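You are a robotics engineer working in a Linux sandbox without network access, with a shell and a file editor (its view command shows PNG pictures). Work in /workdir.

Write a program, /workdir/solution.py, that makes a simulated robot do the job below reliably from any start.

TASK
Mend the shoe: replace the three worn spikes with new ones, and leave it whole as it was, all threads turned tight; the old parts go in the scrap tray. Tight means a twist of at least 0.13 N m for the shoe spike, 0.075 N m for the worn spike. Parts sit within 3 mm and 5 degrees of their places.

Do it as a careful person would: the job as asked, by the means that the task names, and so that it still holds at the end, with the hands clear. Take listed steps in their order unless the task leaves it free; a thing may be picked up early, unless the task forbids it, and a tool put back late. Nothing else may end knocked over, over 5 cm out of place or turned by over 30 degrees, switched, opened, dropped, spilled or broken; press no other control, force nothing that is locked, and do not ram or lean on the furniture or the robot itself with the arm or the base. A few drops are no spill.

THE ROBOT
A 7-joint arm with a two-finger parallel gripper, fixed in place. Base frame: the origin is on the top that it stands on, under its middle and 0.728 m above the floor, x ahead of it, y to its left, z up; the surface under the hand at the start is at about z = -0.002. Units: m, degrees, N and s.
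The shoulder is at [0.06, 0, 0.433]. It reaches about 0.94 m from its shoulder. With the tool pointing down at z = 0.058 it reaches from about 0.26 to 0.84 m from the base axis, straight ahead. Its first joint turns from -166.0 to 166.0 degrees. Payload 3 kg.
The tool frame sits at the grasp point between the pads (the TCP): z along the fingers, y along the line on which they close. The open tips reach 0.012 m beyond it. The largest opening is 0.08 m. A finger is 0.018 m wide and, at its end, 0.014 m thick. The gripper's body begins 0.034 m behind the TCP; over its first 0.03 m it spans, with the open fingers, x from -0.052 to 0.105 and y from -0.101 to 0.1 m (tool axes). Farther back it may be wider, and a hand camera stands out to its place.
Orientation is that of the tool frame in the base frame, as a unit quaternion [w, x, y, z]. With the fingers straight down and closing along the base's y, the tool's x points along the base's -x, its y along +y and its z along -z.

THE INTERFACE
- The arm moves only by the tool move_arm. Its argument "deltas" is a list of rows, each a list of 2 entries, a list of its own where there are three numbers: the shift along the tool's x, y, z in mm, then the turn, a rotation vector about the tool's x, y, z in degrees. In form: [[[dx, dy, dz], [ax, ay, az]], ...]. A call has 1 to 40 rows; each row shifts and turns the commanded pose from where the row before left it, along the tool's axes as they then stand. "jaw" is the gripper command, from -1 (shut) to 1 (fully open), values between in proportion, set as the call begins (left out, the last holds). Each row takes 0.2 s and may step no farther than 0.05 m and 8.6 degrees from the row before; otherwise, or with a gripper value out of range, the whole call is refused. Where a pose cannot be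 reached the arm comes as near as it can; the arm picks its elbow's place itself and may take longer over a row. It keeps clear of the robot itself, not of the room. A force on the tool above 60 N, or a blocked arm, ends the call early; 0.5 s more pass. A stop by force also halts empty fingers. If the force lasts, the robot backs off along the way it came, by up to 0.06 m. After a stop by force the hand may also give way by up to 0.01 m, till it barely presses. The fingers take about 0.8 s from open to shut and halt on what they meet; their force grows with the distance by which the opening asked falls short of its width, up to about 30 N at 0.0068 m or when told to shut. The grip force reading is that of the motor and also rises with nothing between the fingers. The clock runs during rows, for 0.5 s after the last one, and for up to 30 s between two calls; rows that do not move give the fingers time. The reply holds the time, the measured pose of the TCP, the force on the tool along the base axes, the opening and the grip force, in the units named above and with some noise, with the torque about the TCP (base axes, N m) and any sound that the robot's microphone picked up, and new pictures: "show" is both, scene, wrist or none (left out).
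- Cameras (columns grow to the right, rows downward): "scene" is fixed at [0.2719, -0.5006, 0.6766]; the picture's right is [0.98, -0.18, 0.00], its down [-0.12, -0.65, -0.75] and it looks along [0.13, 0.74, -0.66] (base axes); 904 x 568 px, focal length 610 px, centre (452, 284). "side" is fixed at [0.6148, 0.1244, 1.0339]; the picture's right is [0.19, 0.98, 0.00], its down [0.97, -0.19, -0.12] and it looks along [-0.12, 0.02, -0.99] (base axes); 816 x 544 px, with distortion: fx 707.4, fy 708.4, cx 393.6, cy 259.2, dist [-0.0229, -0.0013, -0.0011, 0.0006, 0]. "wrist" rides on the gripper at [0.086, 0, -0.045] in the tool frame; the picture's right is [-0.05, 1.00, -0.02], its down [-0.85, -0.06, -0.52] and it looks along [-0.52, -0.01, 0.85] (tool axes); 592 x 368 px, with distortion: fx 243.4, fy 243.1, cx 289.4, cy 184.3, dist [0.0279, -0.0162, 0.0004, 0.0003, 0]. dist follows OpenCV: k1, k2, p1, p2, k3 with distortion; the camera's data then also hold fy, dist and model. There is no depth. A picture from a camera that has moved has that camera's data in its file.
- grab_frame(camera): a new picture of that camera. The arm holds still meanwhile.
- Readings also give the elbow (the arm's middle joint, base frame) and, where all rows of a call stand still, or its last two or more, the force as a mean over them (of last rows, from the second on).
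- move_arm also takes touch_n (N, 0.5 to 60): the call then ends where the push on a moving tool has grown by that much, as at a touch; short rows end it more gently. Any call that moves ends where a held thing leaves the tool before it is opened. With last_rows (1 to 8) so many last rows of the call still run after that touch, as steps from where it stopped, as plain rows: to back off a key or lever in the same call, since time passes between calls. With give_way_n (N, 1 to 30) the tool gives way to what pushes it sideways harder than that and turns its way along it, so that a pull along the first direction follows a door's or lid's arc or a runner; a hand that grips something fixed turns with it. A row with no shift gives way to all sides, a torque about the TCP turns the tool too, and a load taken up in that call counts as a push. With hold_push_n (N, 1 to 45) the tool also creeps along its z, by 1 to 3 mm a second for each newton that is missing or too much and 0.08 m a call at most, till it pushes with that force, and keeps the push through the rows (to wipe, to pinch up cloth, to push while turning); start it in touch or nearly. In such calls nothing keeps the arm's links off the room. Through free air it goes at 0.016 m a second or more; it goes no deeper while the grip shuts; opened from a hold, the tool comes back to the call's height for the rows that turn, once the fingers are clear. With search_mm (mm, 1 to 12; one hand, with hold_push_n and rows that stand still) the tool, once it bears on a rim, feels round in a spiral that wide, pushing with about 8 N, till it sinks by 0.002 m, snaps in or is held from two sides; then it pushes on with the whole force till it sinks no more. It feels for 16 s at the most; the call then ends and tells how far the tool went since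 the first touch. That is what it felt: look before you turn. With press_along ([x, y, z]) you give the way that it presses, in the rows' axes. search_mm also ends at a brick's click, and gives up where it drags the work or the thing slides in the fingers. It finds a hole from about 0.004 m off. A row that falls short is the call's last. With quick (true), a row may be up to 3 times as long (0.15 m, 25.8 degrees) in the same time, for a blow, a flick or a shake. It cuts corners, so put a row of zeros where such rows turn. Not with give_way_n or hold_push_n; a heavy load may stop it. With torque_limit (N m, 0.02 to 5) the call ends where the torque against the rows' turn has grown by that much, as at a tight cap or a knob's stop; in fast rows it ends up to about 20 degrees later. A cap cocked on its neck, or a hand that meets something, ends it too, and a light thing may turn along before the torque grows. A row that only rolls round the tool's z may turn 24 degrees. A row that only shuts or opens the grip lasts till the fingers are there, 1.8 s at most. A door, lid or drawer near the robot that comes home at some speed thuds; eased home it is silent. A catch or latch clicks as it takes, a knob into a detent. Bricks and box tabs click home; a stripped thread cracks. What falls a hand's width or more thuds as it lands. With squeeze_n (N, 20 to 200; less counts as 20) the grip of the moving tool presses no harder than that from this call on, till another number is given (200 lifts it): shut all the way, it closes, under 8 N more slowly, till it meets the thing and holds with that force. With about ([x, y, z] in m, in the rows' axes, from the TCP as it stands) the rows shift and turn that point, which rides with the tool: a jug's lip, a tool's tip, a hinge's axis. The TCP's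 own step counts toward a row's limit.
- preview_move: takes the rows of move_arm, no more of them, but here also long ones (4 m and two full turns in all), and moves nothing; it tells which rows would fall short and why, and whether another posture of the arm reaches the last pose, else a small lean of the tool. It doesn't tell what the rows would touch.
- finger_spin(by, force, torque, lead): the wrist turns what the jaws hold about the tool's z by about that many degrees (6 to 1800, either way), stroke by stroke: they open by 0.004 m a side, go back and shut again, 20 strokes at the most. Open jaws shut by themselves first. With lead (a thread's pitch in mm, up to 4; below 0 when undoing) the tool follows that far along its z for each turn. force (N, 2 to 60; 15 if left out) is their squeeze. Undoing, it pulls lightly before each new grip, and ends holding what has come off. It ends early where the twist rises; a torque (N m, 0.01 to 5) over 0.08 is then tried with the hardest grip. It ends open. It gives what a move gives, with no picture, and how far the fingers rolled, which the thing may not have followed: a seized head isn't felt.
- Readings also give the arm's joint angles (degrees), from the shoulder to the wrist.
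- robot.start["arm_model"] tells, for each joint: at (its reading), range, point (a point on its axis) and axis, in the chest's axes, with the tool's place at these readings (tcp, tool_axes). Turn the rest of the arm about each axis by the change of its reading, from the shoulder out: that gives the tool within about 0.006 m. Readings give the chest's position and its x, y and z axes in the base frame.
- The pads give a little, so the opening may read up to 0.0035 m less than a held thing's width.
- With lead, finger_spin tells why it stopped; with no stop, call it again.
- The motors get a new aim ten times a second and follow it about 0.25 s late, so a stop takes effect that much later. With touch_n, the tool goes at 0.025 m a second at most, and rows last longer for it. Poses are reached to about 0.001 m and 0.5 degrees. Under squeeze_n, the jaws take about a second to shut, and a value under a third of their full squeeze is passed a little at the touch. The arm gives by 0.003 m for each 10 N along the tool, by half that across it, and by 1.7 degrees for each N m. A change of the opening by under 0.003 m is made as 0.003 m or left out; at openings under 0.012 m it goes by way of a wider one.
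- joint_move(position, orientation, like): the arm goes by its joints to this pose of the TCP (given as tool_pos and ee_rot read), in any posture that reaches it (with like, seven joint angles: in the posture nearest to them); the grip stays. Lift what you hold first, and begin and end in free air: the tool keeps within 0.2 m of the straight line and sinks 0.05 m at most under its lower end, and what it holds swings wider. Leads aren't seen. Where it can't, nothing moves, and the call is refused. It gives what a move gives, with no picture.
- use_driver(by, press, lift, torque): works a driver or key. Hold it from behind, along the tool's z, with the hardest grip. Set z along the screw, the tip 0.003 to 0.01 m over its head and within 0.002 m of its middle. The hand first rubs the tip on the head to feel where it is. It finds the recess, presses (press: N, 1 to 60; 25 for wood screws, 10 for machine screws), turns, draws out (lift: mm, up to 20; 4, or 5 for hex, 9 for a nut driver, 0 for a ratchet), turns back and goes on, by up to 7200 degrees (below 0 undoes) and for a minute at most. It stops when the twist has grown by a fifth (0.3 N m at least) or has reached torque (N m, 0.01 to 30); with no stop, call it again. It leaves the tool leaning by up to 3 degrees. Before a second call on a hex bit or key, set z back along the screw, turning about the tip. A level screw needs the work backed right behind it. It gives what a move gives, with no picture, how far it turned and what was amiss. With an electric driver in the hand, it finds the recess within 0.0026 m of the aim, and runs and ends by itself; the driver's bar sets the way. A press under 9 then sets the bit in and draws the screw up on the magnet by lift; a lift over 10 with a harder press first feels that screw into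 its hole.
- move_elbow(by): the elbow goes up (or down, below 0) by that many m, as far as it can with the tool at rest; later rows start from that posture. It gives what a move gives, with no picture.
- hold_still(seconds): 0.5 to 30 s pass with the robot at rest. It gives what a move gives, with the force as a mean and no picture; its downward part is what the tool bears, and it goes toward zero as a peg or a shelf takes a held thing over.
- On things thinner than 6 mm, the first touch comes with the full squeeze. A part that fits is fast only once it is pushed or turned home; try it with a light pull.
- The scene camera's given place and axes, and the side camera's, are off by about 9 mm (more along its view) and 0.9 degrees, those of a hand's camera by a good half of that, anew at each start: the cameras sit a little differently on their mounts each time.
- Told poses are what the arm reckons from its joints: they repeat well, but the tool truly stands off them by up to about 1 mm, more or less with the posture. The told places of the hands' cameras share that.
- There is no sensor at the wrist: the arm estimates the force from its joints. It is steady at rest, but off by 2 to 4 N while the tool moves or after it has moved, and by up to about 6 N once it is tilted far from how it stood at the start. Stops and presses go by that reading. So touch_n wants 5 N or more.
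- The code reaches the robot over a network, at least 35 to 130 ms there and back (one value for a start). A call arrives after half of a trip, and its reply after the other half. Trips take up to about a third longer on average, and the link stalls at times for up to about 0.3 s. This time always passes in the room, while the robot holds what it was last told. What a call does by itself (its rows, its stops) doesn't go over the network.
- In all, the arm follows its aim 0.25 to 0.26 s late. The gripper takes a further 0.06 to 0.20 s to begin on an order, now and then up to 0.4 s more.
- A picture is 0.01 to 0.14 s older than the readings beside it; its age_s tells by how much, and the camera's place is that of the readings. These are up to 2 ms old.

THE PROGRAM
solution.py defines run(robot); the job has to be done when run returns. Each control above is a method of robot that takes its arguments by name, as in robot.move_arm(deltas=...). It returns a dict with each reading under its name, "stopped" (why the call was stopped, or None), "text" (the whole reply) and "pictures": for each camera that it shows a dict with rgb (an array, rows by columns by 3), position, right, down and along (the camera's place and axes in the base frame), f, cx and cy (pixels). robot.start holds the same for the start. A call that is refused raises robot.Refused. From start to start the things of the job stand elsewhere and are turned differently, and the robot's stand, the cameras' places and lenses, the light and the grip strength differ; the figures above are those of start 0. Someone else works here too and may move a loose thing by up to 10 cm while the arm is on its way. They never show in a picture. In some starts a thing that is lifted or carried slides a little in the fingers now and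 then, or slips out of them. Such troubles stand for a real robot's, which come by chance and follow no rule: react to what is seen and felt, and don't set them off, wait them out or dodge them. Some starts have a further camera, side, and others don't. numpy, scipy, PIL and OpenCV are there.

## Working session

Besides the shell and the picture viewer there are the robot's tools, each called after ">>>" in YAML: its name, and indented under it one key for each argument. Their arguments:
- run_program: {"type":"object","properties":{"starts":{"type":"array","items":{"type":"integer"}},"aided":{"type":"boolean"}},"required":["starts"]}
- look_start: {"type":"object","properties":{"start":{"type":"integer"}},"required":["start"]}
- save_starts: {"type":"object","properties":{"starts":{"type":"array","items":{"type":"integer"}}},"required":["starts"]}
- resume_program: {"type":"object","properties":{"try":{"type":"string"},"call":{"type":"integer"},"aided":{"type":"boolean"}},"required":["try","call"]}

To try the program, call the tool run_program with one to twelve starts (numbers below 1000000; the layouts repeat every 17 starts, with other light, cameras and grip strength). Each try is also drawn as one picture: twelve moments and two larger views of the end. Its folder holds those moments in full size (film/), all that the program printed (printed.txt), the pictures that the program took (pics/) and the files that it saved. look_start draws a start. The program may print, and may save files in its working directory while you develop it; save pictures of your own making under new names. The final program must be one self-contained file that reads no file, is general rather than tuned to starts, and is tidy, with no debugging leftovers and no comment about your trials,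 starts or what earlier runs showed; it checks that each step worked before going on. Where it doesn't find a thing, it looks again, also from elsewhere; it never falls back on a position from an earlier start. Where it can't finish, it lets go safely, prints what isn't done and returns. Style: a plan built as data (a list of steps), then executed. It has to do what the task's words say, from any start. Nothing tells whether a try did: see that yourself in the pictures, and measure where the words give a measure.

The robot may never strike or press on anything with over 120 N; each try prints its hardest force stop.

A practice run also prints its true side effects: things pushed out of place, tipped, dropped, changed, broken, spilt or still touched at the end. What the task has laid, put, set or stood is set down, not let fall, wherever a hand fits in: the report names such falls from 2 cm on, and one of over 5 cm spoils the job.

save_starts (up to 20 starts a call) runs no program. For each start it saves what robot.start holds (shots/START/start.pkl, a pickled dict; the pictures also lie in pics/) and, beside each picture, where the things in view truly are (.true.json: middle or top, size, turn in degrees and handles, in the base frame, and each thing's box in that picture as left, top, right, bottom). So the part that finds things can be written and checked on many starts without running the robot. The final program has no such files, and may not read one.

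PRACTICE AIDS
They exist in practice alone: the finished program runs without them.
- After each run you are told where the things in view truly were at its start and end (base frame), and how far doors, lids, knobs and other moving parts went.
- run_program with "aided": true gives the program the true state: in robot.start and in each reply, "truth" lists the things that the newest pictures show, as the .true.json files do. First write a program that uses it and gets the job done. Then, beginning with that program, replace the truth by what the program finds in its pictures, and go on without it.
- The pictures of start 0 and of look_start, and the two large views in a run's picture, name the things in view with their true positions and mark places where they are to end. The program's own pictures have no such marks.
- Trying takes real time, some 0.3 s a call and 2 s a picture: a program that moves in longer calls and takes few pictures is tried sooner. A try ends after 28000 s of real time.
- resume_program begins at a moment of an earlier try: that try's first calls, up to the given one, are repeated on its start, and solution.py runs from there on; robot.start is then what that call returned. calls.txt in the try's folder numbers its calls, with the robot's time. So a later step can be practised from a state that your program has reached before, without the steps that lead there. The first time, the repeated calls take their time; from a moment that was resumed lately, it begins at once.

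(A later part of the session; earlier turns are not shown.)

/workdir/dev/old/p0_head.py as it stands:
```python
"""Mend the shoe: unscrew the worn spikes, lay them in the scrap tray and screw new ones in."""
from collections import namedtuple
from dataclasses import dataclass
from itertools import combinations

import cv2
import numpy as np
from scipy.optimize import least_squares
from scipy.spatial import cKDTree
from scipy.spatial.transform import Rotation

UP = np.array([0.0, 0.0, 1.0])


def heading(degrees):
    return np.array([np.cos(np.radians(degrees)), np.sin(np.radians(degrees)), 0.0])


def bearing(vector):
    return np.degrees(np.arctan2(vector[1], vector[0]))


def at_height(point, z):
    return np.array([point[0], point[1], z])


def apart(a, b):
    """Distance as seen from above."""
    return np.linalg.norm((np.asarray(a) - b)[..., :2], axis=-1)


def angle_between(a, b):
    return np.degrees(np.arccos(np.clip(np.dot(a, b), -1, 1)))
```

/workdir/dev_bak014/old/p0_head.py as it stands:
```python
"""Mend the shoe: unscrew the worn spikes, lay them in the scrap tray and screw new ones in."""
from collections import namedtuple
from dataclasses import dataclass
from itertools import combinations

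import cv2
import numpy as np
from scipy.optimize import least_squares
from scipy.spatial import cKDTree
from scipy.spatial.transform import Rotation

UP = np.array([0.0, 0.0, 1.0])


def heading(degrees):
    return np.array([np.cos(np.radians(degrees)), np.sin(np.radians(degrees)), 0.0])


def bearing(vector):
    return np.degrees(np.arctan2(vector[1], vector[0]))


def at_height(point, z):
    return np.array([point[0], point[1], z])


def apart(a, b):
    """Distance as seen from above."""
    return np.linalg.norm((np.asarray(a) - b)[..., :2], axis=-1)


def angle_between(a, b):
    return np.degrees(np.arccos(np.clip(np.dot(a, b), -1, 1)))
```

```bash
cd /workdir/dev; sed -n 420,569p p4_job.py; cat p0_head.py
```

```text
        for _ in range(3):
            grasp = self.hover_over(spot.place, axis)
            view, fit = self.see_resting(spot.place)
            if angle_between(fit.axis, axis) < 14:
                break
            axis = -UP if fit.axis[2] < -0.9 else fit.axis
        expected = spot.centred() if axis is UP else spot.place
        place = view.nearest_in_line(fit.place, expected, trust=(1.0, 1.0, 0.4))
        if apart(place, expected) > 0.0045 or abs(place[2] - expected[2]) > 0.009:
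            raise Trouble("the new spike has moved")
        self.close_on(self.over_table(grasp.local(spot.place), place, grasp.yaw, grasp.lean), place)
        self.scout.spares.pop()

    def in_hand(self):
        """The held new spike's place in the tool frame, the lean that stands it up, and whether it is held well."""
        view, fit = self.see_held()
        if not fit.likeness > LEAST_LIKENESS:
            return CARRY_GRIP, 0.0, False
        pose = view.pose
        held, axis = pose.local(view.nearest_in_line(fit.place, pose.carry(self.held))), fit.axis @ pose.axes
        true('held', pose.carry(held), pose.axes)  # dev
        lean = bearing([-axis[2], axis[0]])
        return held, lean, abs(lean) < 10 and abs(axis[1]) < 0.16 and np.linalg.norm(held - CARRY_GRIP) < 0.003

    def fetch(self):
        """Get a new spike straight into the fingers; one that sits askew is stood on the table and taken anew."""
        for _ in range(8):
            if not self.arm.carrying:
                self.take_new()
            held, lean, straight = self.in_hand()
            if straight:
                return
            self.scout.spares.insert(0, self.put_aside(held, lean))
        raise Trouble("the new spike can't be gripped straight")

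    def put_aside(self, held=CARRY_GRIP, upright=0.0):
        """Set the held spike down on a free part of the table, leaning as nearly as may be by the given angle."""
        places = self.scout.free_places() + STEM_END * self.scout.radius * UP
        choices = [(abs((lean - upright + 180) % 360 - 180) + 3 * number, self.over_table(held, place, yaw, lean))
                   for number, place in enumerate(places) for yaw, lean in product(yaws(place, 15), LEANS)]
        pose = self.arm.reach(choices, self.room.solid, self.opening, HOVER)
        self.set_down(pose)
        return pose.carry(held)

    def set_down(self, pose):
        self.arm.move(pose.raised(0.012))
        if not self.arm.touch(pose.raised(-0.01)):
            raise Trouble("nothing is felt under the spike")
        self.arm.rise(0.001)
        self.arm.open(self.opening)
        true('set down', self.arm.pose.carry(CARRY_GRIP))  # dev
        self.arm.rise(HOVER)

    def lay_in_tray(self):
        """Set the held spike down in the tray, beside those that are there."""
        tray, scrap, radius = self.scout.tray, self.scout.scrap, self.scout.radius
        middle = tray.middle + (TRAY_FLOOR + STEM_END * radius) * UP
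        places = [place for place in middle + np.vstack([0 * UP, circle(2 * radius + 0.006, count=12)])
                  if np.all(apart(scrap, place) > radius + 0.001)]
        choices = [(0.5 * abs(lean), Pose.putting(SEAT_GRIP, place, yaw, lean))
                   for place in places for yaw, lean in product(yaws(place, 15), (0, -12, 12, -24, 24))]
        obstacles = np.vstack([self.room.around(middle, 1.5 * tray.half), tray.border(0.003, TRAY_RIM), scrap])
        pose = self.arm.reach(choices, obstacles, self.opening, HOVER)
        if not tray.stands_in(self.arm.look()):
            self.scout.look_into_tray()
            raise Trouble("the scrap tray has moved")
        self.set_down(pose)

    def scrap(self):
        """Get the worn spike into the tray, even if it was lost on the way."""
        for _ in range(3):
            if self.arm.carrying:
                self.lay_in_tray()
            if self.scout.look_into_tray() > self.scrap_before + 0.4:
                return
            place = self.scout.find_dropped()
            self.close_on(self.hover_over(place, UP), place)
        raise Trouble("the worn spike does not stay in the tray")

    def let_go(self):
        """Leave the fingers empty and the hand in free air."""
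        with suppress(Trouble, self.arm.robot.Refused):
            if self.arm.carrying:
                self.put_aside()
        with suppress(Trouble, self.arm.robot.Refused):
            self.arm.travel(self.arm.way_up())
            self.arm.travel([self.arm.pose.at_least(TRAVEL_HEIGHTS[2])])


# ---------------------------------------------------------------- the plan

Step = namedtuple("Step", "label action needs", defaults=[None])
ATTEMPTS = 8
# Pictures that show too little to reckon with fail a step like any other trouble.
MISHAPS = Trouble, ValueError, cv2.error


def make_plan(scout, cobbler):
    """The steps of the job in their order; a step is left out if the one that it needs has failed."""
    find_tray_step = Step("find the scrap tray", scout.look_into_tray)
    plan = [find_tray_step]
    for number, seat in enumerate(scout.seats[-WORN_SPIKES:], 1):
        remove = Step(f"unscrew worn spike {number}", partial(cobbler.unscrew, seat), find_tray_step)
        scrap = Step(f"lay worn spike {number} in the scrap tray", cobbler.scrap, remove)
        insert = Step(f"start new spike {number} in its thread", partial(cobbler.insert, seat), remove)
        tighten = Step(f"turn new spike {number} tight", partial(cobbler.screw_home, seat), insert)
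        plan += [remove, scrap, insert, tighten]
    for number, seat in enumerate(scout.seats[:-WORN_SPIKES], 1):
        plan.append(Step(f"make sure that sound spike {number} is tight", partial(cobbler.tighten, seat)))
    return plan


def attempt(robot, step):
    """Try a step until it works; tells whether it did."""
    for _ in range(ATTEMPTS):
        try:
            log('STEP', step.label)  # dev
            step.action()
            return True
        except (*MISHAPS, robot.Refused) as trouble:
            if not isinstance(trouble, Trouble): log('TROUBLE EXC', traceback.format_exc())  # dev
            log('TROUBLE', step.label, trouble); DEV['troubles'] = DEV.get('troubles', 0) + 1  # dev
            if DEV['file']: continue  # dev
            print(f"{step.label}: {trouble}")
    return False


def run(robot):
    cameras = [picture["position"] for name, picture in robot.start["pictures"].items() if name != "wrist"]
    scout = Scout(Arm(robot, Room(cameras)))
    cobbler = Cobbler(scout)
    DEV['scout'] = scout  # dev
    if not attempt(robot, Step("look the work over", scout.survey)):
        cobbler.let_go()
        print("Not done: no spike was replaced.")
        return
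    undone = []
    for step in make_plan(scout, cobbler):
        if step.needs in undone or not attempt(robot, step):
            undone.append(step)
            cobbler.let_go()
    cobbler.let_go()
    print("Not done: " + "; ".join(step.label for step in undone) if undone else "The shoe is mended.")
job = run  # dev
def run(robot):  # dev
    DEV.update(file=open('log.txt', 'w'), pics=[], clock=0, troubles=0); t0 = time.time()  # dev
    try: job(robot)  # dev
    except Exception: log(traceback.format_exc()); print(traceback.format_exc()[-60:])  # dev
    s = DEV['scout']; pickle.dump(DEV['pics'], open('pics.pkl', 'wb')); pickle.dump(dict(tops=s.room.tops, ground=s.room.ground, table=s.room.table, seats=s.seats, radius=s.radius, mount=s.arm.mount), open('room.pkl', 'wb'))  # dev
    print('clock', round(DEV['clock']), 'cpu', round(time.process_time()), 'real', round(time.time() - t0), 'pics', len(DEV['pics']))  # dev
"""Mend the shoe: unscrew the worn spikes, lay them in the scrap tray and screw new ones in.

Lengths are in metres and angles in degrees. A spike's place is the middle of its head.
"""
import heapq
from collections import namedtuple
from contextlib import suppress
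from dataclasses import dataclass, replace
from functools import cached_property, partial
from itertools import chain, combinations, islice, product

import cv2
import numpy as np
from scipy.optimize import least_squares
from scipy.spatial import ConvexHull, cKDTree
from scipy.spatial.transform import Rotation
from scipy.special import expit

UP = np.array([0.0, 0.0, 1.0])
SHOULDER = np.array([0.06, 0.0, 0.433])
NO_POINTS = np.empty((0, 3))
import pickle, time, traceback  # dev
np.set_printoptions(suppress=True, precision=4, linewidth=200)  # dev
DEV = dict(pics=[], file=None, clock=0)  # dev
def true(tag, p, axes=np.eye(3)):  # dev
    T = [t for t in DEV.get('truth') or [] if t['name'] in ('shoe spike', 'worn spike')]  # dev
    if T: t = min(T, key=lambda t: np.linalg.norm(t['centre'] - p)); log('TRUE', tag, t['name'], t['centre'], 'est-true', ((p - t['centre'] - 0.12 * t['size'][0] * UP) @ axes * 1000).round(1), 'tilt', t['tilt'], 'yaw', t['yaw'], t['size'][0])  # dev
def log(*a): print('%6.1f %4.0f' % (DEV['clock'], time.process_time()), *a, file=DEV['file'], flush=True)  # dev


class Trouble(Exception):
    """A step did not work out."""


class Stuck(Trouble):
    """The arm met something or fell short of its place."""


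class Slipped(Trouble):
    """The fingers lost what they held."""


def heading(degrees):
    return np.array([np.cos(np.radians(degrees)), np.sin(np.radians(degrees)), 0.0])


def bearing(vector):
    return np.degrees(np.arctan2(vector[1], vector[0]))


def at_height(point, z):
    return np.array([point[0], point[1], z])


def apart(a, b):
    """Distance as seen from above."""
    return np.linalg.norm((np.asarray(a) - b)[..., :2], axis=-1)


def angle_between(a, b):
    return np.degrees(np.arccos(np.clip(np.dot(a, b), -1, 1)))


def circle(radius, z=0.0, count=18):
    return np.array([radius * heading(360 * i / count) + z * UP for i in range(count)])


def corners(box):
    return np.array(list(product(*box)))
```

```bash
cd /workdir/dev; cat p3_arm.py
```

```text
from p2_room import *  # part
# ---------------------------------------------------------------- the arm

FLANGE, KNUCKLE = -0.145 * UP, -0.22 * UP
KNUCKLE_REACH = 0.81
FINGERTIP = 0.012
WIDE_OPEN = 0.08
STILL = [[0, 0, 0], [0, 0, 0]]
# The hand as boxes (x, y and z range in the tool frame): body, rear housing, camera, its stalk, flange.
HAND = np.array([[(-0.026, 0.026), (-0.102, 0.102), (-0.1, -0.034)],
                 [(-0.052, 0.0), (-0.02, 0.02), (-0.095, -0.05)],
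                 [(0.07, 0.108), (-0.018, 0.018), (-0.075, -0.038)],
                 [(0.0, 0.07), (-0.01, 0.01), (-0.095, -0.06)],
                 [(-0.04, 0.04), (-0.095, 0.04), (-0.15, -0.1)]])
HAND_CORNERS = np.vstack([corners(box) for box in HAND])
TRAVEL_HEIGHTS = 0.21, 0.25, 0.31, 0.38, 0.46
LEAST_ROOM, FAIR_ROOM, AMPLE_ROOM = 0.001, 0.007, 0.025
TOUCH_N, GUARD_N = 6, 12
EASY_TWIST = 25
# Angles of joints 2, 4, 5 and 6 from which to seek the posture for a pose.
USUAL_POSTURE = 10, 135, 0, 35
LOW_POSTURES = (40, 155, 0, -15), USUAL_POSTURE, (40, 150, 120, 30), (40, 150, -120, 30)


@dataclass(frozen=True, eq=False)
class Pose:
    """The tool's place, its yaw, its lean about the line on which the fingers close, and that line's slope (roll).

    The wrist camera sits opposite to heading(yaw); a lean above zero lifts it and makes it look more steeply down.
    """
    place: np.ndarray
    yaw: float
    lean: float = 0.0
    roll: float = 0.0

    @staticmethod
    def of(place, axes):
        lean, roll = bearing([-axes[2, 2], axes[2, 0]]), 90 - angle_between(axes[:, 1], UP)
        return Pose(np.array(place), bearing(axes[:, 1]) - 90, lean, roll)

    @staticmethod
    def putting(local, target, *angles):
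        """The pose that brings a point of the tool frame to the target."""
        return Pose(target - Pose(target, *angles).axes @ local, *angles)

    @staticmethod
    def from_polar(reach, azimuth, z, twist, *tilts):
        return Pose(at_height(SHOULDER + reach * heading(azimuth), z), azimuth + twist, *tilts)

    @cached_property
    def polar(self):
        azimuth = bearing(self.place - SHOULDER)
        twist = (self.yaw - azimuth + 135) % 360 - 135
        return np.array([apart(self.place, SHOULDER), azimuth, self.place[2], twist, self.lean, self.roll])

    @cached_property
    def axes(self):
        return Rotation.from_euler("ZXY", [self.yaw, self.roll, 180 + self.lean], degrees=True).as_matrix()

    def carry(self, local):
        return self.place + local @ self.axes.T

    def local(self, points):
        return (points - self.place) @ self.axes

    def shifted(self, by):
        return replace(self, place=self.place + by)

    def raised(self, by):
        return self.shifted(by * UP)

    def at_least(self, height):
        return self.raised(max(0.0, height - self.place[2]))

    def is_near(self, other, distance, angle):
        turn = np.abs(self.polar - other.polar)[3:].max()
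        return np.linalg.norm(self.place - other.place) < distance and turn < angle


def yaws(place, step=10):
    """The yaws that the last joint allows at a place."""
    return bearing(place - SHOULDER) + np.arange(-110, 201, step)


def line(start, end, step=0.025):
    """Poses from start to end, each within one row of the last, on a way that curves round the shoulder."""
    first, last = start.polar, end.polar
    change = last - first
    length = np.linalg.norm([change[0], np.radians(change[1]) * max(first[0], last[0]), change[2]])
    count = 1 + int(max(length / step, (abs(change[5]) + np.hypot(change[1] + change[3], change[4])) / 7.5))
    return [Pose.from_polar(*(first + change * (i + 1) / count)) for i in range(count)]


def finger_boxes(gap):
    return np.array([[(-0.009, 0.009), (-gap / 2 - 0.015, gap / 2 + 0.015), (-0.01, FINGERTIP)],
                     [(-0.011, 0.011), (-gap / 2 - 0.026, gap / 2 + 0.026), (-0.034, -0.01)]])


def box_distance(points, boxes):
    beyond = np.maximum(np.abs(points[:, None] - boxes.mean(2)) - np.ptp(boxes, axis=2) / 2, 0)
    return np.sqrt(np.einsum("ijk,ijk->ij", beyond, beyond).min(initial=1.0))


def rod_distance(points, start, end):
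    share = np.clip((points - start) @ (end - start) / np.sum((end - start) ** 2), 0, 1)
    return np.linalg.norm(points - start - share[:, None] * (end - start), axis=1).min(initial=1.0)


class Linkage:
    """The arm's geometry, for judging poses before going there."""

    def __init__(self, start):
        model, chest = start["arm_model"], np.array(start["chest position"])
        self.readings, self.limits, self.axes = (np.array(model[key], float) for key in ("at", "range", "axis"))
        self.points = np.vstack([model["point"], model["tcp"]]) + chest
        self.tool_axes = Rotation.from_matrix(np.transpose(model["tool_axes"])).as_matrix()

    def links(self, angles):
        """A point on each joint's axis and the tool's place, the joints' axes, and the tool's axes."""
        points, axes, tool_axes = self.points.copy(), self.axes.copy(), self.tool_axes
        for i, change in enumerate(np.radians(angles - self.readings)):
            turn = cv2.Rodrigues(axes[i] * change)[0]
            points[i:], axes[i:] = (points[i:] - points[i]) @ turn.T + points[i], axes[i:] @ turn.T
            tool_axes = turn @ tool_axes
        return points, axes, tool_axes

    def posture(self, pose, angles, swivel=1.0):
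        """The joint angles that reach a pose by the least change from the given ones; None if out of range.

        A swivel under 1 spares the third joint.
        """
        wanted, shares = pose.axes, np.array([1, 1, swivel, 1, 1, 1, 1])
        for _ in range(15):
            points, axes, tool_axes = self.links(angles)
            miss = np.concatenate([pose.place - points[7], 0.3 * cv2.Rodrigues(wanted @ tool_axes.T)[0][:, 0]])
            if np.linalg.norm(miss) < 0.001:
                return angles if np.all((angles > self.limits[:, 0] + 1) & (angles < self.limits[:, 1] - 1)) else None
            slopes = shares * np.vstack([np.cross(axes, points[7] - points[:7]).T, 0.3 * axes.T])
            step = shares * np.degrees(slopes.T @ np.linalg.solve(slopes @ slopes.T + 1e-4 * np.eye(6), miss))
            angles = angles + step * min(1, 20 / np.abs(step).max())
        return None

    def likely_posture(self, pose):
        """The joint angles for a pose, coming from a posture with the elbow up; None if it is out of reach."""
        if np.linalg.norm(pose.carry(KNUCKLE) - SHOULDER) > KNUCKLE_REACH:
            return None
        _, azimuth, z, twist = pose.polar[:4]
        seeds, swivel = (LOW_POSTURES, 1.0) if z < 0.12 else ([USUAL_POSTURE], 0.4)
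        for upper, lower, roll, wrist in seeds:
            last = (225 - twist - roll) % 360 - 225
            angles = self.posture(pose, np.array([azimuth, upper, 0, lower, roll, wrist, last]), swivel)
            if angles is not None and abs(angles[2]) < 55:
                return angles
        return None

    def clearance(self, pose, angles, obstacles):
        """The distance from the wrist and the forearm to the nearest obstacle."""
        points, axes, _ = self.links(angles)
        flange, knuckle = pose.carry(FLANGE), pose.carry(KNUCKLE)
        elbow, wrist, fork = points[3], points[5], points[5] + 0.075 * axes[5]
        rods = (flange, knuckle, 0.045), (knuckle, wrist, 0.049), (wrist, fork, 0.051), (fork, elbow, 0.052)
        high = obstacles[obstacles[:, 2] > min(flange[2], wrist[2], fork[2]) - 0.09]
        return min(rod_distance(high, start, end) - radius for start, end, radius in rods)


class Arm:
    """Moves the tool clear of the things in the room, and notices when the fingers lose what they hold."""

    def __init__(self, robot, room):
        self.robot, self.room, self.reading = robot, room, robot.start
        self.linkage = Linkage(robot.start)
        self.mount = np.zeros(6)
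        self.carrying = False
        self.aim, self.missed = self.pose, []
        view = View(robot.start["pictures"]["wrist"])
        self.camera = self.pose.local(view.place)
        self.camera_tilt = angle_between(view.axes[:, 2], self.pose.axes[:, 2])

    @property
    def pose(self):
        return Pose.of(self.reading["tool_pos"], Rotation.from_quat(np.roll(self.reading["ee_rot"], -1)).as_matrix())

    @property
    def angles(self):
        return np.array(self.reading["joint angles"])

    @property
    def gap(self):
        return self.reading["finger_gap"]

    def do(self, control, **arguments):
        """Run one of the robot's controls; returns why it stopped early, or an empty text."""
        assert DEV['clock'] < 1900 and DEV.get('troubles', 0) < 9, 'dev cut-off'  # dev
        self.reading = getattr(self.robot, control)(**arguments)
        r = self.reading; DEV['clock'] = r['clock']; DEV['truth'] = r.get('truth')  # dev
        ex = [l for l in r['text'].split('\n') if not l.startswith(('chest', 'elbow', 'joint', 'force:', 'clock', 'tool_pos', 'ee_rot', 'mean f', 'wrist_t', 'finger_gap', 'grip_f', 'strokes'))]  # dev
        log('   !' if ex else '   .', control, {a: len(b) if a == 'deltas' else np.round(b, 2).tolist() for a, b in arguments.items()}, r['tool_pos'], self.pose.polar[3:].round(), r['finger_gap'], r['force'], r['wrist_torque'][2], np.round(r['joint angles']).astype(int).tolist(), *ex)  # dev
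        if self.carrying and self.gap < 0.003:
            self.carrying = False
            self.do("hold_still", seconds=2)
            raise Slipped("the spike slipped out of the fingers")
        return self.reading["stopped"] or ""

    def open(self, gap):
        self.carrying = False
        self.do("move_arm", deltas=[STILL], jaw=float(2 * gap / WIDE_OPEN - 1))

    def grip(self):
        self.do("move_arm", deltas=[STILL], jaw=-1)
        self.carrying = self.gap > 0.003
        if not self.carrying:
            raise Trouble("the fingers closed on nothing")

    def look(self):
        self.do("move_arm", deltas=[STILL])
        reply = self.robot.grab_frame(camera="wrist")
        view = View(reply["pictures"]["wrist"], self.mount, self.pose)
        p = dict(reply['pictures']['wrist']); p['rgb'] = cv2.imencode('.png', p['rgb'])[1]; DEV['truth'] = reply.get('truth')  # dev
        DEV['pics'].append(dict(pic=p, truth=reply.get('truth'), mount=self.mount, last={k: v for k, v in self.reading.items() if k not in ('pictures', 'truth')})); log('   . picture', len(DEV['pics']) - 1)  # dev
        inner = 0.0 if self.carrying else self.gap / 2 - 0.002
        finger = np.vstack([corners([(-0.012, 0.012), (inner, self.gap / 2 + 0.017), (0.018,)]),
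                            corners([(-0.014, 0.014), (inner, self.gap / 2 + 0.03), (-0.04,)])])
        for side in (1, -1):
            view.hide(self.pose.carry(finger * [1, side, 1]))
        return view

    # Planning

    def hand_clearance(self, pose, obstacles, gap):
        local = pose.local(obstacles)
        local = local[np.all(np.abs(local - [0.03, 0, -0.07]) < [0.11, 0.13, 0.11], axis=1)]
        lowest = pose.carry(HAND_CORNERS)[:, 2].min() - self.room.table
        return min(box_distance(local, HAND), 2 * box_distance(local, finger_boxes(gap)), 3 * lowest, AMPLE_ROOM)

    def clearance(self, pose, obstacles, gap):
        """The room that hand and arm have in a pose, up to what is ample; zero or less where it can't be taken."""
        room = self.hand_clearance(pose, obstacles, gap)
        angles = self.linkage.likely_posture(pose) if room > 0 else None
        return 0.0 if angles is None else min(room, self.linkage.clearance(pose, angles, obstacles))

    def ranked(self, choices, obstacles, gap, least=LEAST_ROOM):
        """Of (cost, pose) choices yield the possible poses, best first; a millimetre of missing room costs 1."""
        heap = [(cost + 0.02 * abs(pose.polar[3] - EASY_TWIST), number, None, pose)
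                for number, (cost, pose) in enumerate(choices)]
        heapq.heapify(heap)
        while heap:
            cost, number, misses_counted, pose = heapq.heappop(heap)
            if misses_counted == len(self.missed):
                log('  ranked', round(cost, 1), pose.place, pose.polar[3:].round(), 'room', round(self.clearance(pose, obstacles, gap), 4))  # dev
                yield pose
                continue
            if misses_counted is None:
                room = self.clearance(pose, obstacles, gap)
                if room <= least:
                    continue
                body = pose.carry(corners([(-0.05, 0.08), (-0.1, 0.1), (-0.2, -0.04)]))
                cost += 1000 * (AMPLE_ROOM - room) + 3000 * max(0, 0.01 - room)
                cost += 100 * max(0, self.room.overhang(body).max())
            cost += 25 * sum(pose.is_near(miss, 0.02, 15) for miss in self.missed[misses_counted:])
            heapq.heappush(heap, (cost, number, len(self.missed), pose))

    def has_room(self, pose, angles, room):
        return (self.hand_clearance(pose, self.room.solid, self.gap) >= room
                and self.linkage.clearance(pose, angles, self.room.solid) >= room)

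    def trace(self, stops, angles, room):
        """Follow stops in thought; returns the joint angles at the end, or None where reach or room runs out."""
        if angles is None:
            return None
        for pose in (pose for start, end in zip(stops, stops[1:]) for pose in line(start, end)):
            before, angles = angles, self.linkage.posture(pose, angles)
            if angles is None or np.abs(angles - before).max() > 35 or not self.has_room(pose, angles, room):
                return None
        return angles

    def ascents(self, pose):
        """Yield lists of stops from a pose up into free air, the plainest first."""
        height = max(pose.place[2], self.room.table + TRAVEL_HEIGHTS[0])
        if height < pose.place[2] + 0.01 and self.clearance(pose, self.room.solid, self.gap) >= AMPLE_ROOM:
            yield [pose]
        detours = np.vstack([0 * UP, circle(0.05, count=8), circle(0.11, count=12)])
        tilted_or_upright = dict.fromkeys([(round(pose.lean), round(pose.roll)), (0, 0)])
        for aside, share, tilts in product(detours, (1.0, 0.55, 0.1), tilted_or_upright):
            between = Pose(pose.place + aside + share * (height - pose.place[2]) * UP, pose.yaw, *tilts)
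            reach, azimuth, _, twist = between.polar[:4]
            top = Pose.from_polar(np.clip(reach, 0.34, 0.68), azimuth, height, twist)
            if not any(stop.is_near(miss, 0.01, 5) for stop, miss in product((between, top), self.missed)):
                yield [pose, between, top]

    def room_to_keep(self, pose):
        """What a way from or to a pose has to keep clear: most of what there is at the pose itself."""
        return 0.7 * self.clearance(pose, self.room.solid, self.gap) - 0.001

    def way_up(self):
        room = self.room_to_keep(self.pose)
        clear = (stops for stops in self.ascents(self.pose) if self.trace(stops, self.angles, room) is not None)
        return next(chain(clear, self.ascents(self.pose)))

    def way_down(self, end, target):
        """Stops from free air to an end from which the arm can go on to the target; None if there is no such way."""
        room = self.room_to_keep(end)
        for stops in self.ascents(end):
            angles = self.trace(stops[::-1], self.linkage.likely_posture(stops[-1]), room)
            if self.trace([end, target], angles, -np.inf) is not None:
                return stops[::-1]
        return None

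    def is_straight_ahead(self, target):
        """Whether the straight way to the target is clear and leaves the arm in about its usual posture."""
        angles, usual = self.trace([self.pose, target], self.angles, AMPLE_ROOM), self.linkage.likely_posture(target)
        return angles is not None and usual is not None and np.abs(angles - usual).max() < 25

    def can_swing(self, first, last):
        """Whether the joints can turn evenly from the first angles to the last, clear of all things."""
        for angles in np.linspace(first, last, 25):
            points, _, axes = self.linkage.links(angles)
            if not self.has_room(Pose.of(points[7], axes), angles, AMPLE_ROOM):
                return False
        return True

    def rows(self, poses):
        place, axes, rows = self.pose.place, self.pose.axes, []
        for pose in poses:
            turn = Rotation.from_matrix(axes.T @ pose.axes).as_rotvec(degrees=True)
            rows.append([(1000 * (pose.place - place) @ axes).tolist(), turn.tolist()])
            place, axes = pose.place, pose.axes
        return rows

    def in_reach(self, stops):
        legs = [line(start, end) for start, end in zip([self.pose, *stops], stops)]
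        stride = 1 + sum(map(len, legs)) // 32
        rows = self.rows([pose for leg in legs for pose in leg[::-stride][::-1]])
        reply = self.robot.preview_move(deltas=rows)
        if 'would fall short' in reply: log('  preview', stops[-1].polar, len(rows), str(reply['would fall short'])[:200])  # dev
        return "would fall short" not in reply

    # Moving

    def follow(self, target, step=0.025, **options):
        """Go straight to the target; returns why the move stopped early, or an empty text."""
        poses = line(self.pose, target, step)
        for first in range(0, len(poses), 40):
            stopped = self.do("move_arm", deltas=self.rows(poses[first:first + 40]), **options)
            if stopped:
                return stopped
        return ""

    def move(self, target, gently=True):
        """Go straight to the target, which has to be reached without meeting anything."""
        start = self.pose
        stopped = self.follow(target, **({"touch_n": GUARD_N} if gently else {}))
        if stopped or np.linalg.norm(self.pose.place - target.place) > 0.005:
            self.missed += [self.aim, target]
            self.follow(start, step=0.01)
            raise Stuck(f"the arm did not get to its place ({stopped or 'out of reach'})")

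    def settle(self, target):
        """Take up the last fraction of a millimetre."""
        for _ in range(2):
            if np.linalg.norm(self.pose.place - target.place) > 0.0008:
                self.follow(target, step=0.005)

    def touch(self, target):
        """Creep toward the target; tells whether something was met on the way."""
        return bool(self.follow(target, step=0.001, touch_n=TOUCH_N))

    def held_back(self):
        """Pull lightly on what the fingers hold; tells whether it stays put."""
        start = self.pose
        for _ in range(3):
            if self.follow(start.raised(0.008), step=0.001, touch_n=GUARD_N):
                break
            if self.pose.place[2] > start.place[2] + 0.006:
                return False
        self.follow(start.raised(0.001), step=0.002)
        return True

    def rise(self, by):
        self.follow(self.pose.raised(by), step=0.008)

    def travel(self, stops):
        for stop in stops:
            if not stop.is_near(self.pose, 0.003, 1):
                self.move(stop, gently=self.trace([self.pose, stop], self.angles, AMPLE_ROOM) is None)

    def turn_joints(self, angles):
        points, _, axes = self.linkage.links(angles)
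        orientation = np.roll(Rotation.from_matrix(axes).as_quat(), 1)
        with suppress(self.robot.Refused):
            self.do("joint_move", position=points[7].tolist(), orientation=orientation.tolist(), like=angles.tolist())
            return True
        log('  swing refused', self.angles.round(), angles.round())  # dev
        return False

    def swing(self, last):
        """Turn the joints evenly to the given angles, in parts if the whole is refused; tells whether it worked."""
        for parts in (1, 4, 9):
            taken = [self.turn_joints(angles) for angles in np.linspace(self.angles, last, parts + 1)[1:]]
            if taken[-1]:
                return True
        return False

    def cross(self, target):
        """Go up, then over to a pose in free air, arriving in the usual posture; tells whether there was a way."""
        self.travel(self.way_up())
        for climb, height in product((True, False), self.room.table + np.array(TRAVEL_HEIGHTS) - 0.01):
            start = self.pose.at_least(height) if climb else self.pose
            first = self.angles if start.is_near(self.pose, 0.003, 1) else self.linkage.posture(start, self.angles)
            last = self.linkage.likely_posture(target.at_least(height))
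            if first is not None and last is not None and self.can_swing(first, last):
                self.travel([start])
                if self.swing(last):
                    self.travel([target])
                    return True
        log('  no crossing', target.polar)  # dev
        if self.trace([self.pose, target], self.angles, AMPLE_ROOM) is None:
            return False
        self.travel([target])
        return True

    def visit(self, poses, above=0.0):
        """Go to the first of the poses that can be reached, stopping so far above it; returns that pose or None."""
        for pose in islice(poses, 25):
            self.aim, end = pose, pose.raised(above)
            direct = self.is_straight_ahead(end)
            stops = [end] if direct else self.way_down(end, pose)
            if stops and (direct or self.cross(stops[0])) and self.in_reach(stops + [pose]):
                self.travel(stops)
                return pose
            log('  no way', pose.polar, bool(stops))  # dev
            self.missed.append(pose)
        return None

    def reach(self, choices, obstacles, gap, above):
        """Go so far above the best of the (cost, pose) choices; returns that pose."""
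        pose = self.visit(self.ranked(choices, obstacles, gap), above)
        if pose is None:
            raise Trouble("the hand finds no way there")
        return pose
```

```bash
cd /workdir/dev; cat t46.py; cat t32.py; cat ed.py; cat sm.py; cat build.py
```

```text
from t32 import *
from p4_job import *
from scipy.sparse.csgraph import connected_components
import sys
cv2.setNumThreads(1)
for run in [d.split('/')[-2] for g in sys.argv[1:] for d in sorted(glob.glob(f'../runs/{g}/room.pkl'))]:
    s,V,R=scout_of(run); room=s.room
    T={t['name']:t for v in V for t in v.truth or [] if 'centre' in t and 'spike' not in t['name'] and t['centre'][2]>0.025}
    P=room.tops[room.tops[:,2]>room.table+0.055]
    P=P[(np.min([apart(P,x) for x in s.seats+[s.shoe]],0)>0.07)&~((P[:,0]<0.18)&(np.abs(P[:,1])<0.25))&(apart(P,s.shoe)<0.45)]
    if not len(P): continue
    tr=cKDTree(P[:,:2]); n,lab=connected_components(tr.sparse_distance_matrix(tr,0.025))
    for k in range(n):
        Q=P[lab==k]; h=Q[:,2]-room.table
        if apart(room.fixed[len(room.gear):],Q.mean(0)).min(initial=1)<0.06: continue
        th=[room.seen_through(Q-sh*h[:,None]*UP).mean() for sh in (0,.25,.5,.75,.95)]
        near=[nm[:14] for nm,t in T.items() if apart(Q,t['centre']).min()<0.06]
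        print(run[2:3],run[9:],len(Q),Q.mean(0)[:2].round(2),'z %.2f-%.2f'%(h.min(),h.max()),'ext %.3f'%np.linalg.norm(np.ptp(Q,axis=0)),(100*np.array(th)).astype(int),near[:1],flush=True)
from t28 import *
from t22 import setup, Scout, Cobbler
import time
ims=[]
def scout_of(run):
    V,R=views(run); arm,d=setup(run,run[9:]); c=np.mean(R['seats'],0); room=arm.room
    room.begin(V[:19],c,R['table'],R['tops']); room.ground=R['ground']; room.learn([])
    s=Scout(arm); s.shoe=c; s.seats=R['seats']; s.radius=R['radius']; return s,V,R
if __name__=='__main__':
  for run in RUNS:
    t=time.time(); s,V,R=scout_of(run); c=s.shoe; room=s.room; N=320; S=N/1.5
    F=s.free_places(); print(run,len(room.fixed),len(room.solid),round(time.time()-t,1),end=' | ')
    H=np.array([[1/S,0,c[0]-N/2/S],[0,-1/S,c[1]+N/2/S],[0,0,1]])
    acc=np.zeros((N,N,3)); w=np.zeros((N,N))
    for v in V[:14]:
        W=lambda im:cv2.warpPerspective(im,v.from_level(R['table'])@H,(N,N),flags=cv2.INTER_LINEAR|cv2.WARP_INVERSE_MAP)
        u=W(v.usable); acc+=W(v.rgb)*u[...,None]; w+=u
    im=(acc/np.maximum(w,1)[...,None]).astype(np.uint8)
    px=lambda p:np.column_stack([(p[:,0]-c[0])*S+N/2,N/2-(p[:,1]-c[1])*S]).astype(np.int32)
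    def dots(P,col):
        q=px(P); q=q[np.all((q>=0)&(q<N),axis=1)]; im[q[:,1],q[:,0]]=col
    dots(room.solid,(0,255,0))
    for q in px(F): cv2.circle(im,tuple(q.tolist()),3,(255,0,255),-1)
    cv2.polylines(im,[cv2.convexHull(px(R['ground']))],True,(255,255,255)); cv2.circle(im,tuple(px(SHOULDER[None])[0].tolist()),int(0.66*S),(255,255,0))
    cv2.putText(im,run[9:],(3,14),0,0.5,(255,255,255)); ims.append(im)
  sheet(ims,4)
def ed(f,*pairs):
    s=open('/workdir/dev/'+f).read()
    for a,b in zip(pairs[::2],pairs[1::2]):
        assert s.count(a)==1,(f,s.count(a),a)
        s=s.replace(a,b)
    open('/workdir/dev/'+f,'w').write(s)
import sys,re,glob
# sm.py RUN regex [t0 t1] : compact filtered log
for f in sorted(glob.glob(f'/workdir/runs/{sys.argv[1]}/log.txt')):
    print('==',f.split('/')[-2]); t0,t1=map(float,sys.argv[3:5]) if len(sys.argv)>3 else (0,1e9)
    for l in open(f):
        try: t=float(l[:6])
        except: continue
        if t0<=t<=t1 and re.search(sys.argv[2],l):
            l=l[:4]+l[11:]
            for a,b in (('np.float64',''),('np.float32',''),('array',''),('shoe spike','S'),('worn spike','W'),("'",''),('TRUE ',''),('est-true','e'),('the force on the tool changed by as much as was asked','TOUCH'),('move_arm {deltas: ','{')): l=l.replace(a,b)
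            l=re.sub(r'(\d\.\d{3})\d+',r'\1',l); l=re.sub(r'; the commanded.*','',l); l=re.sub(r'[(),]',' ',l); l=re.sub(r' +',' ',l).replace('[ ','[').replace(' ]',']')
            print(l.strip()[:200])
import sys,glob
final='final' in sys.argv
out=[]
for f in sorted(glob.glob('/workdir/dev/p[0-9]_*.py')):
    L=[l for l in open(f).read().rstrip('\n').split('\n') if not l.endswith('# part') and not(final and l.endswith('# dev'))]
    out.append('\n'.join(L))
s='\n\n\n'.join(out)+'\n'
for a in sys.argv[1:]:
    if a.endswith('.py'): s+=open(a).read()
open('/workdir/solution.py','w').write(s)
compile(s,'solution.py','exec'); print(len(s.split('\n')),'lines')
```

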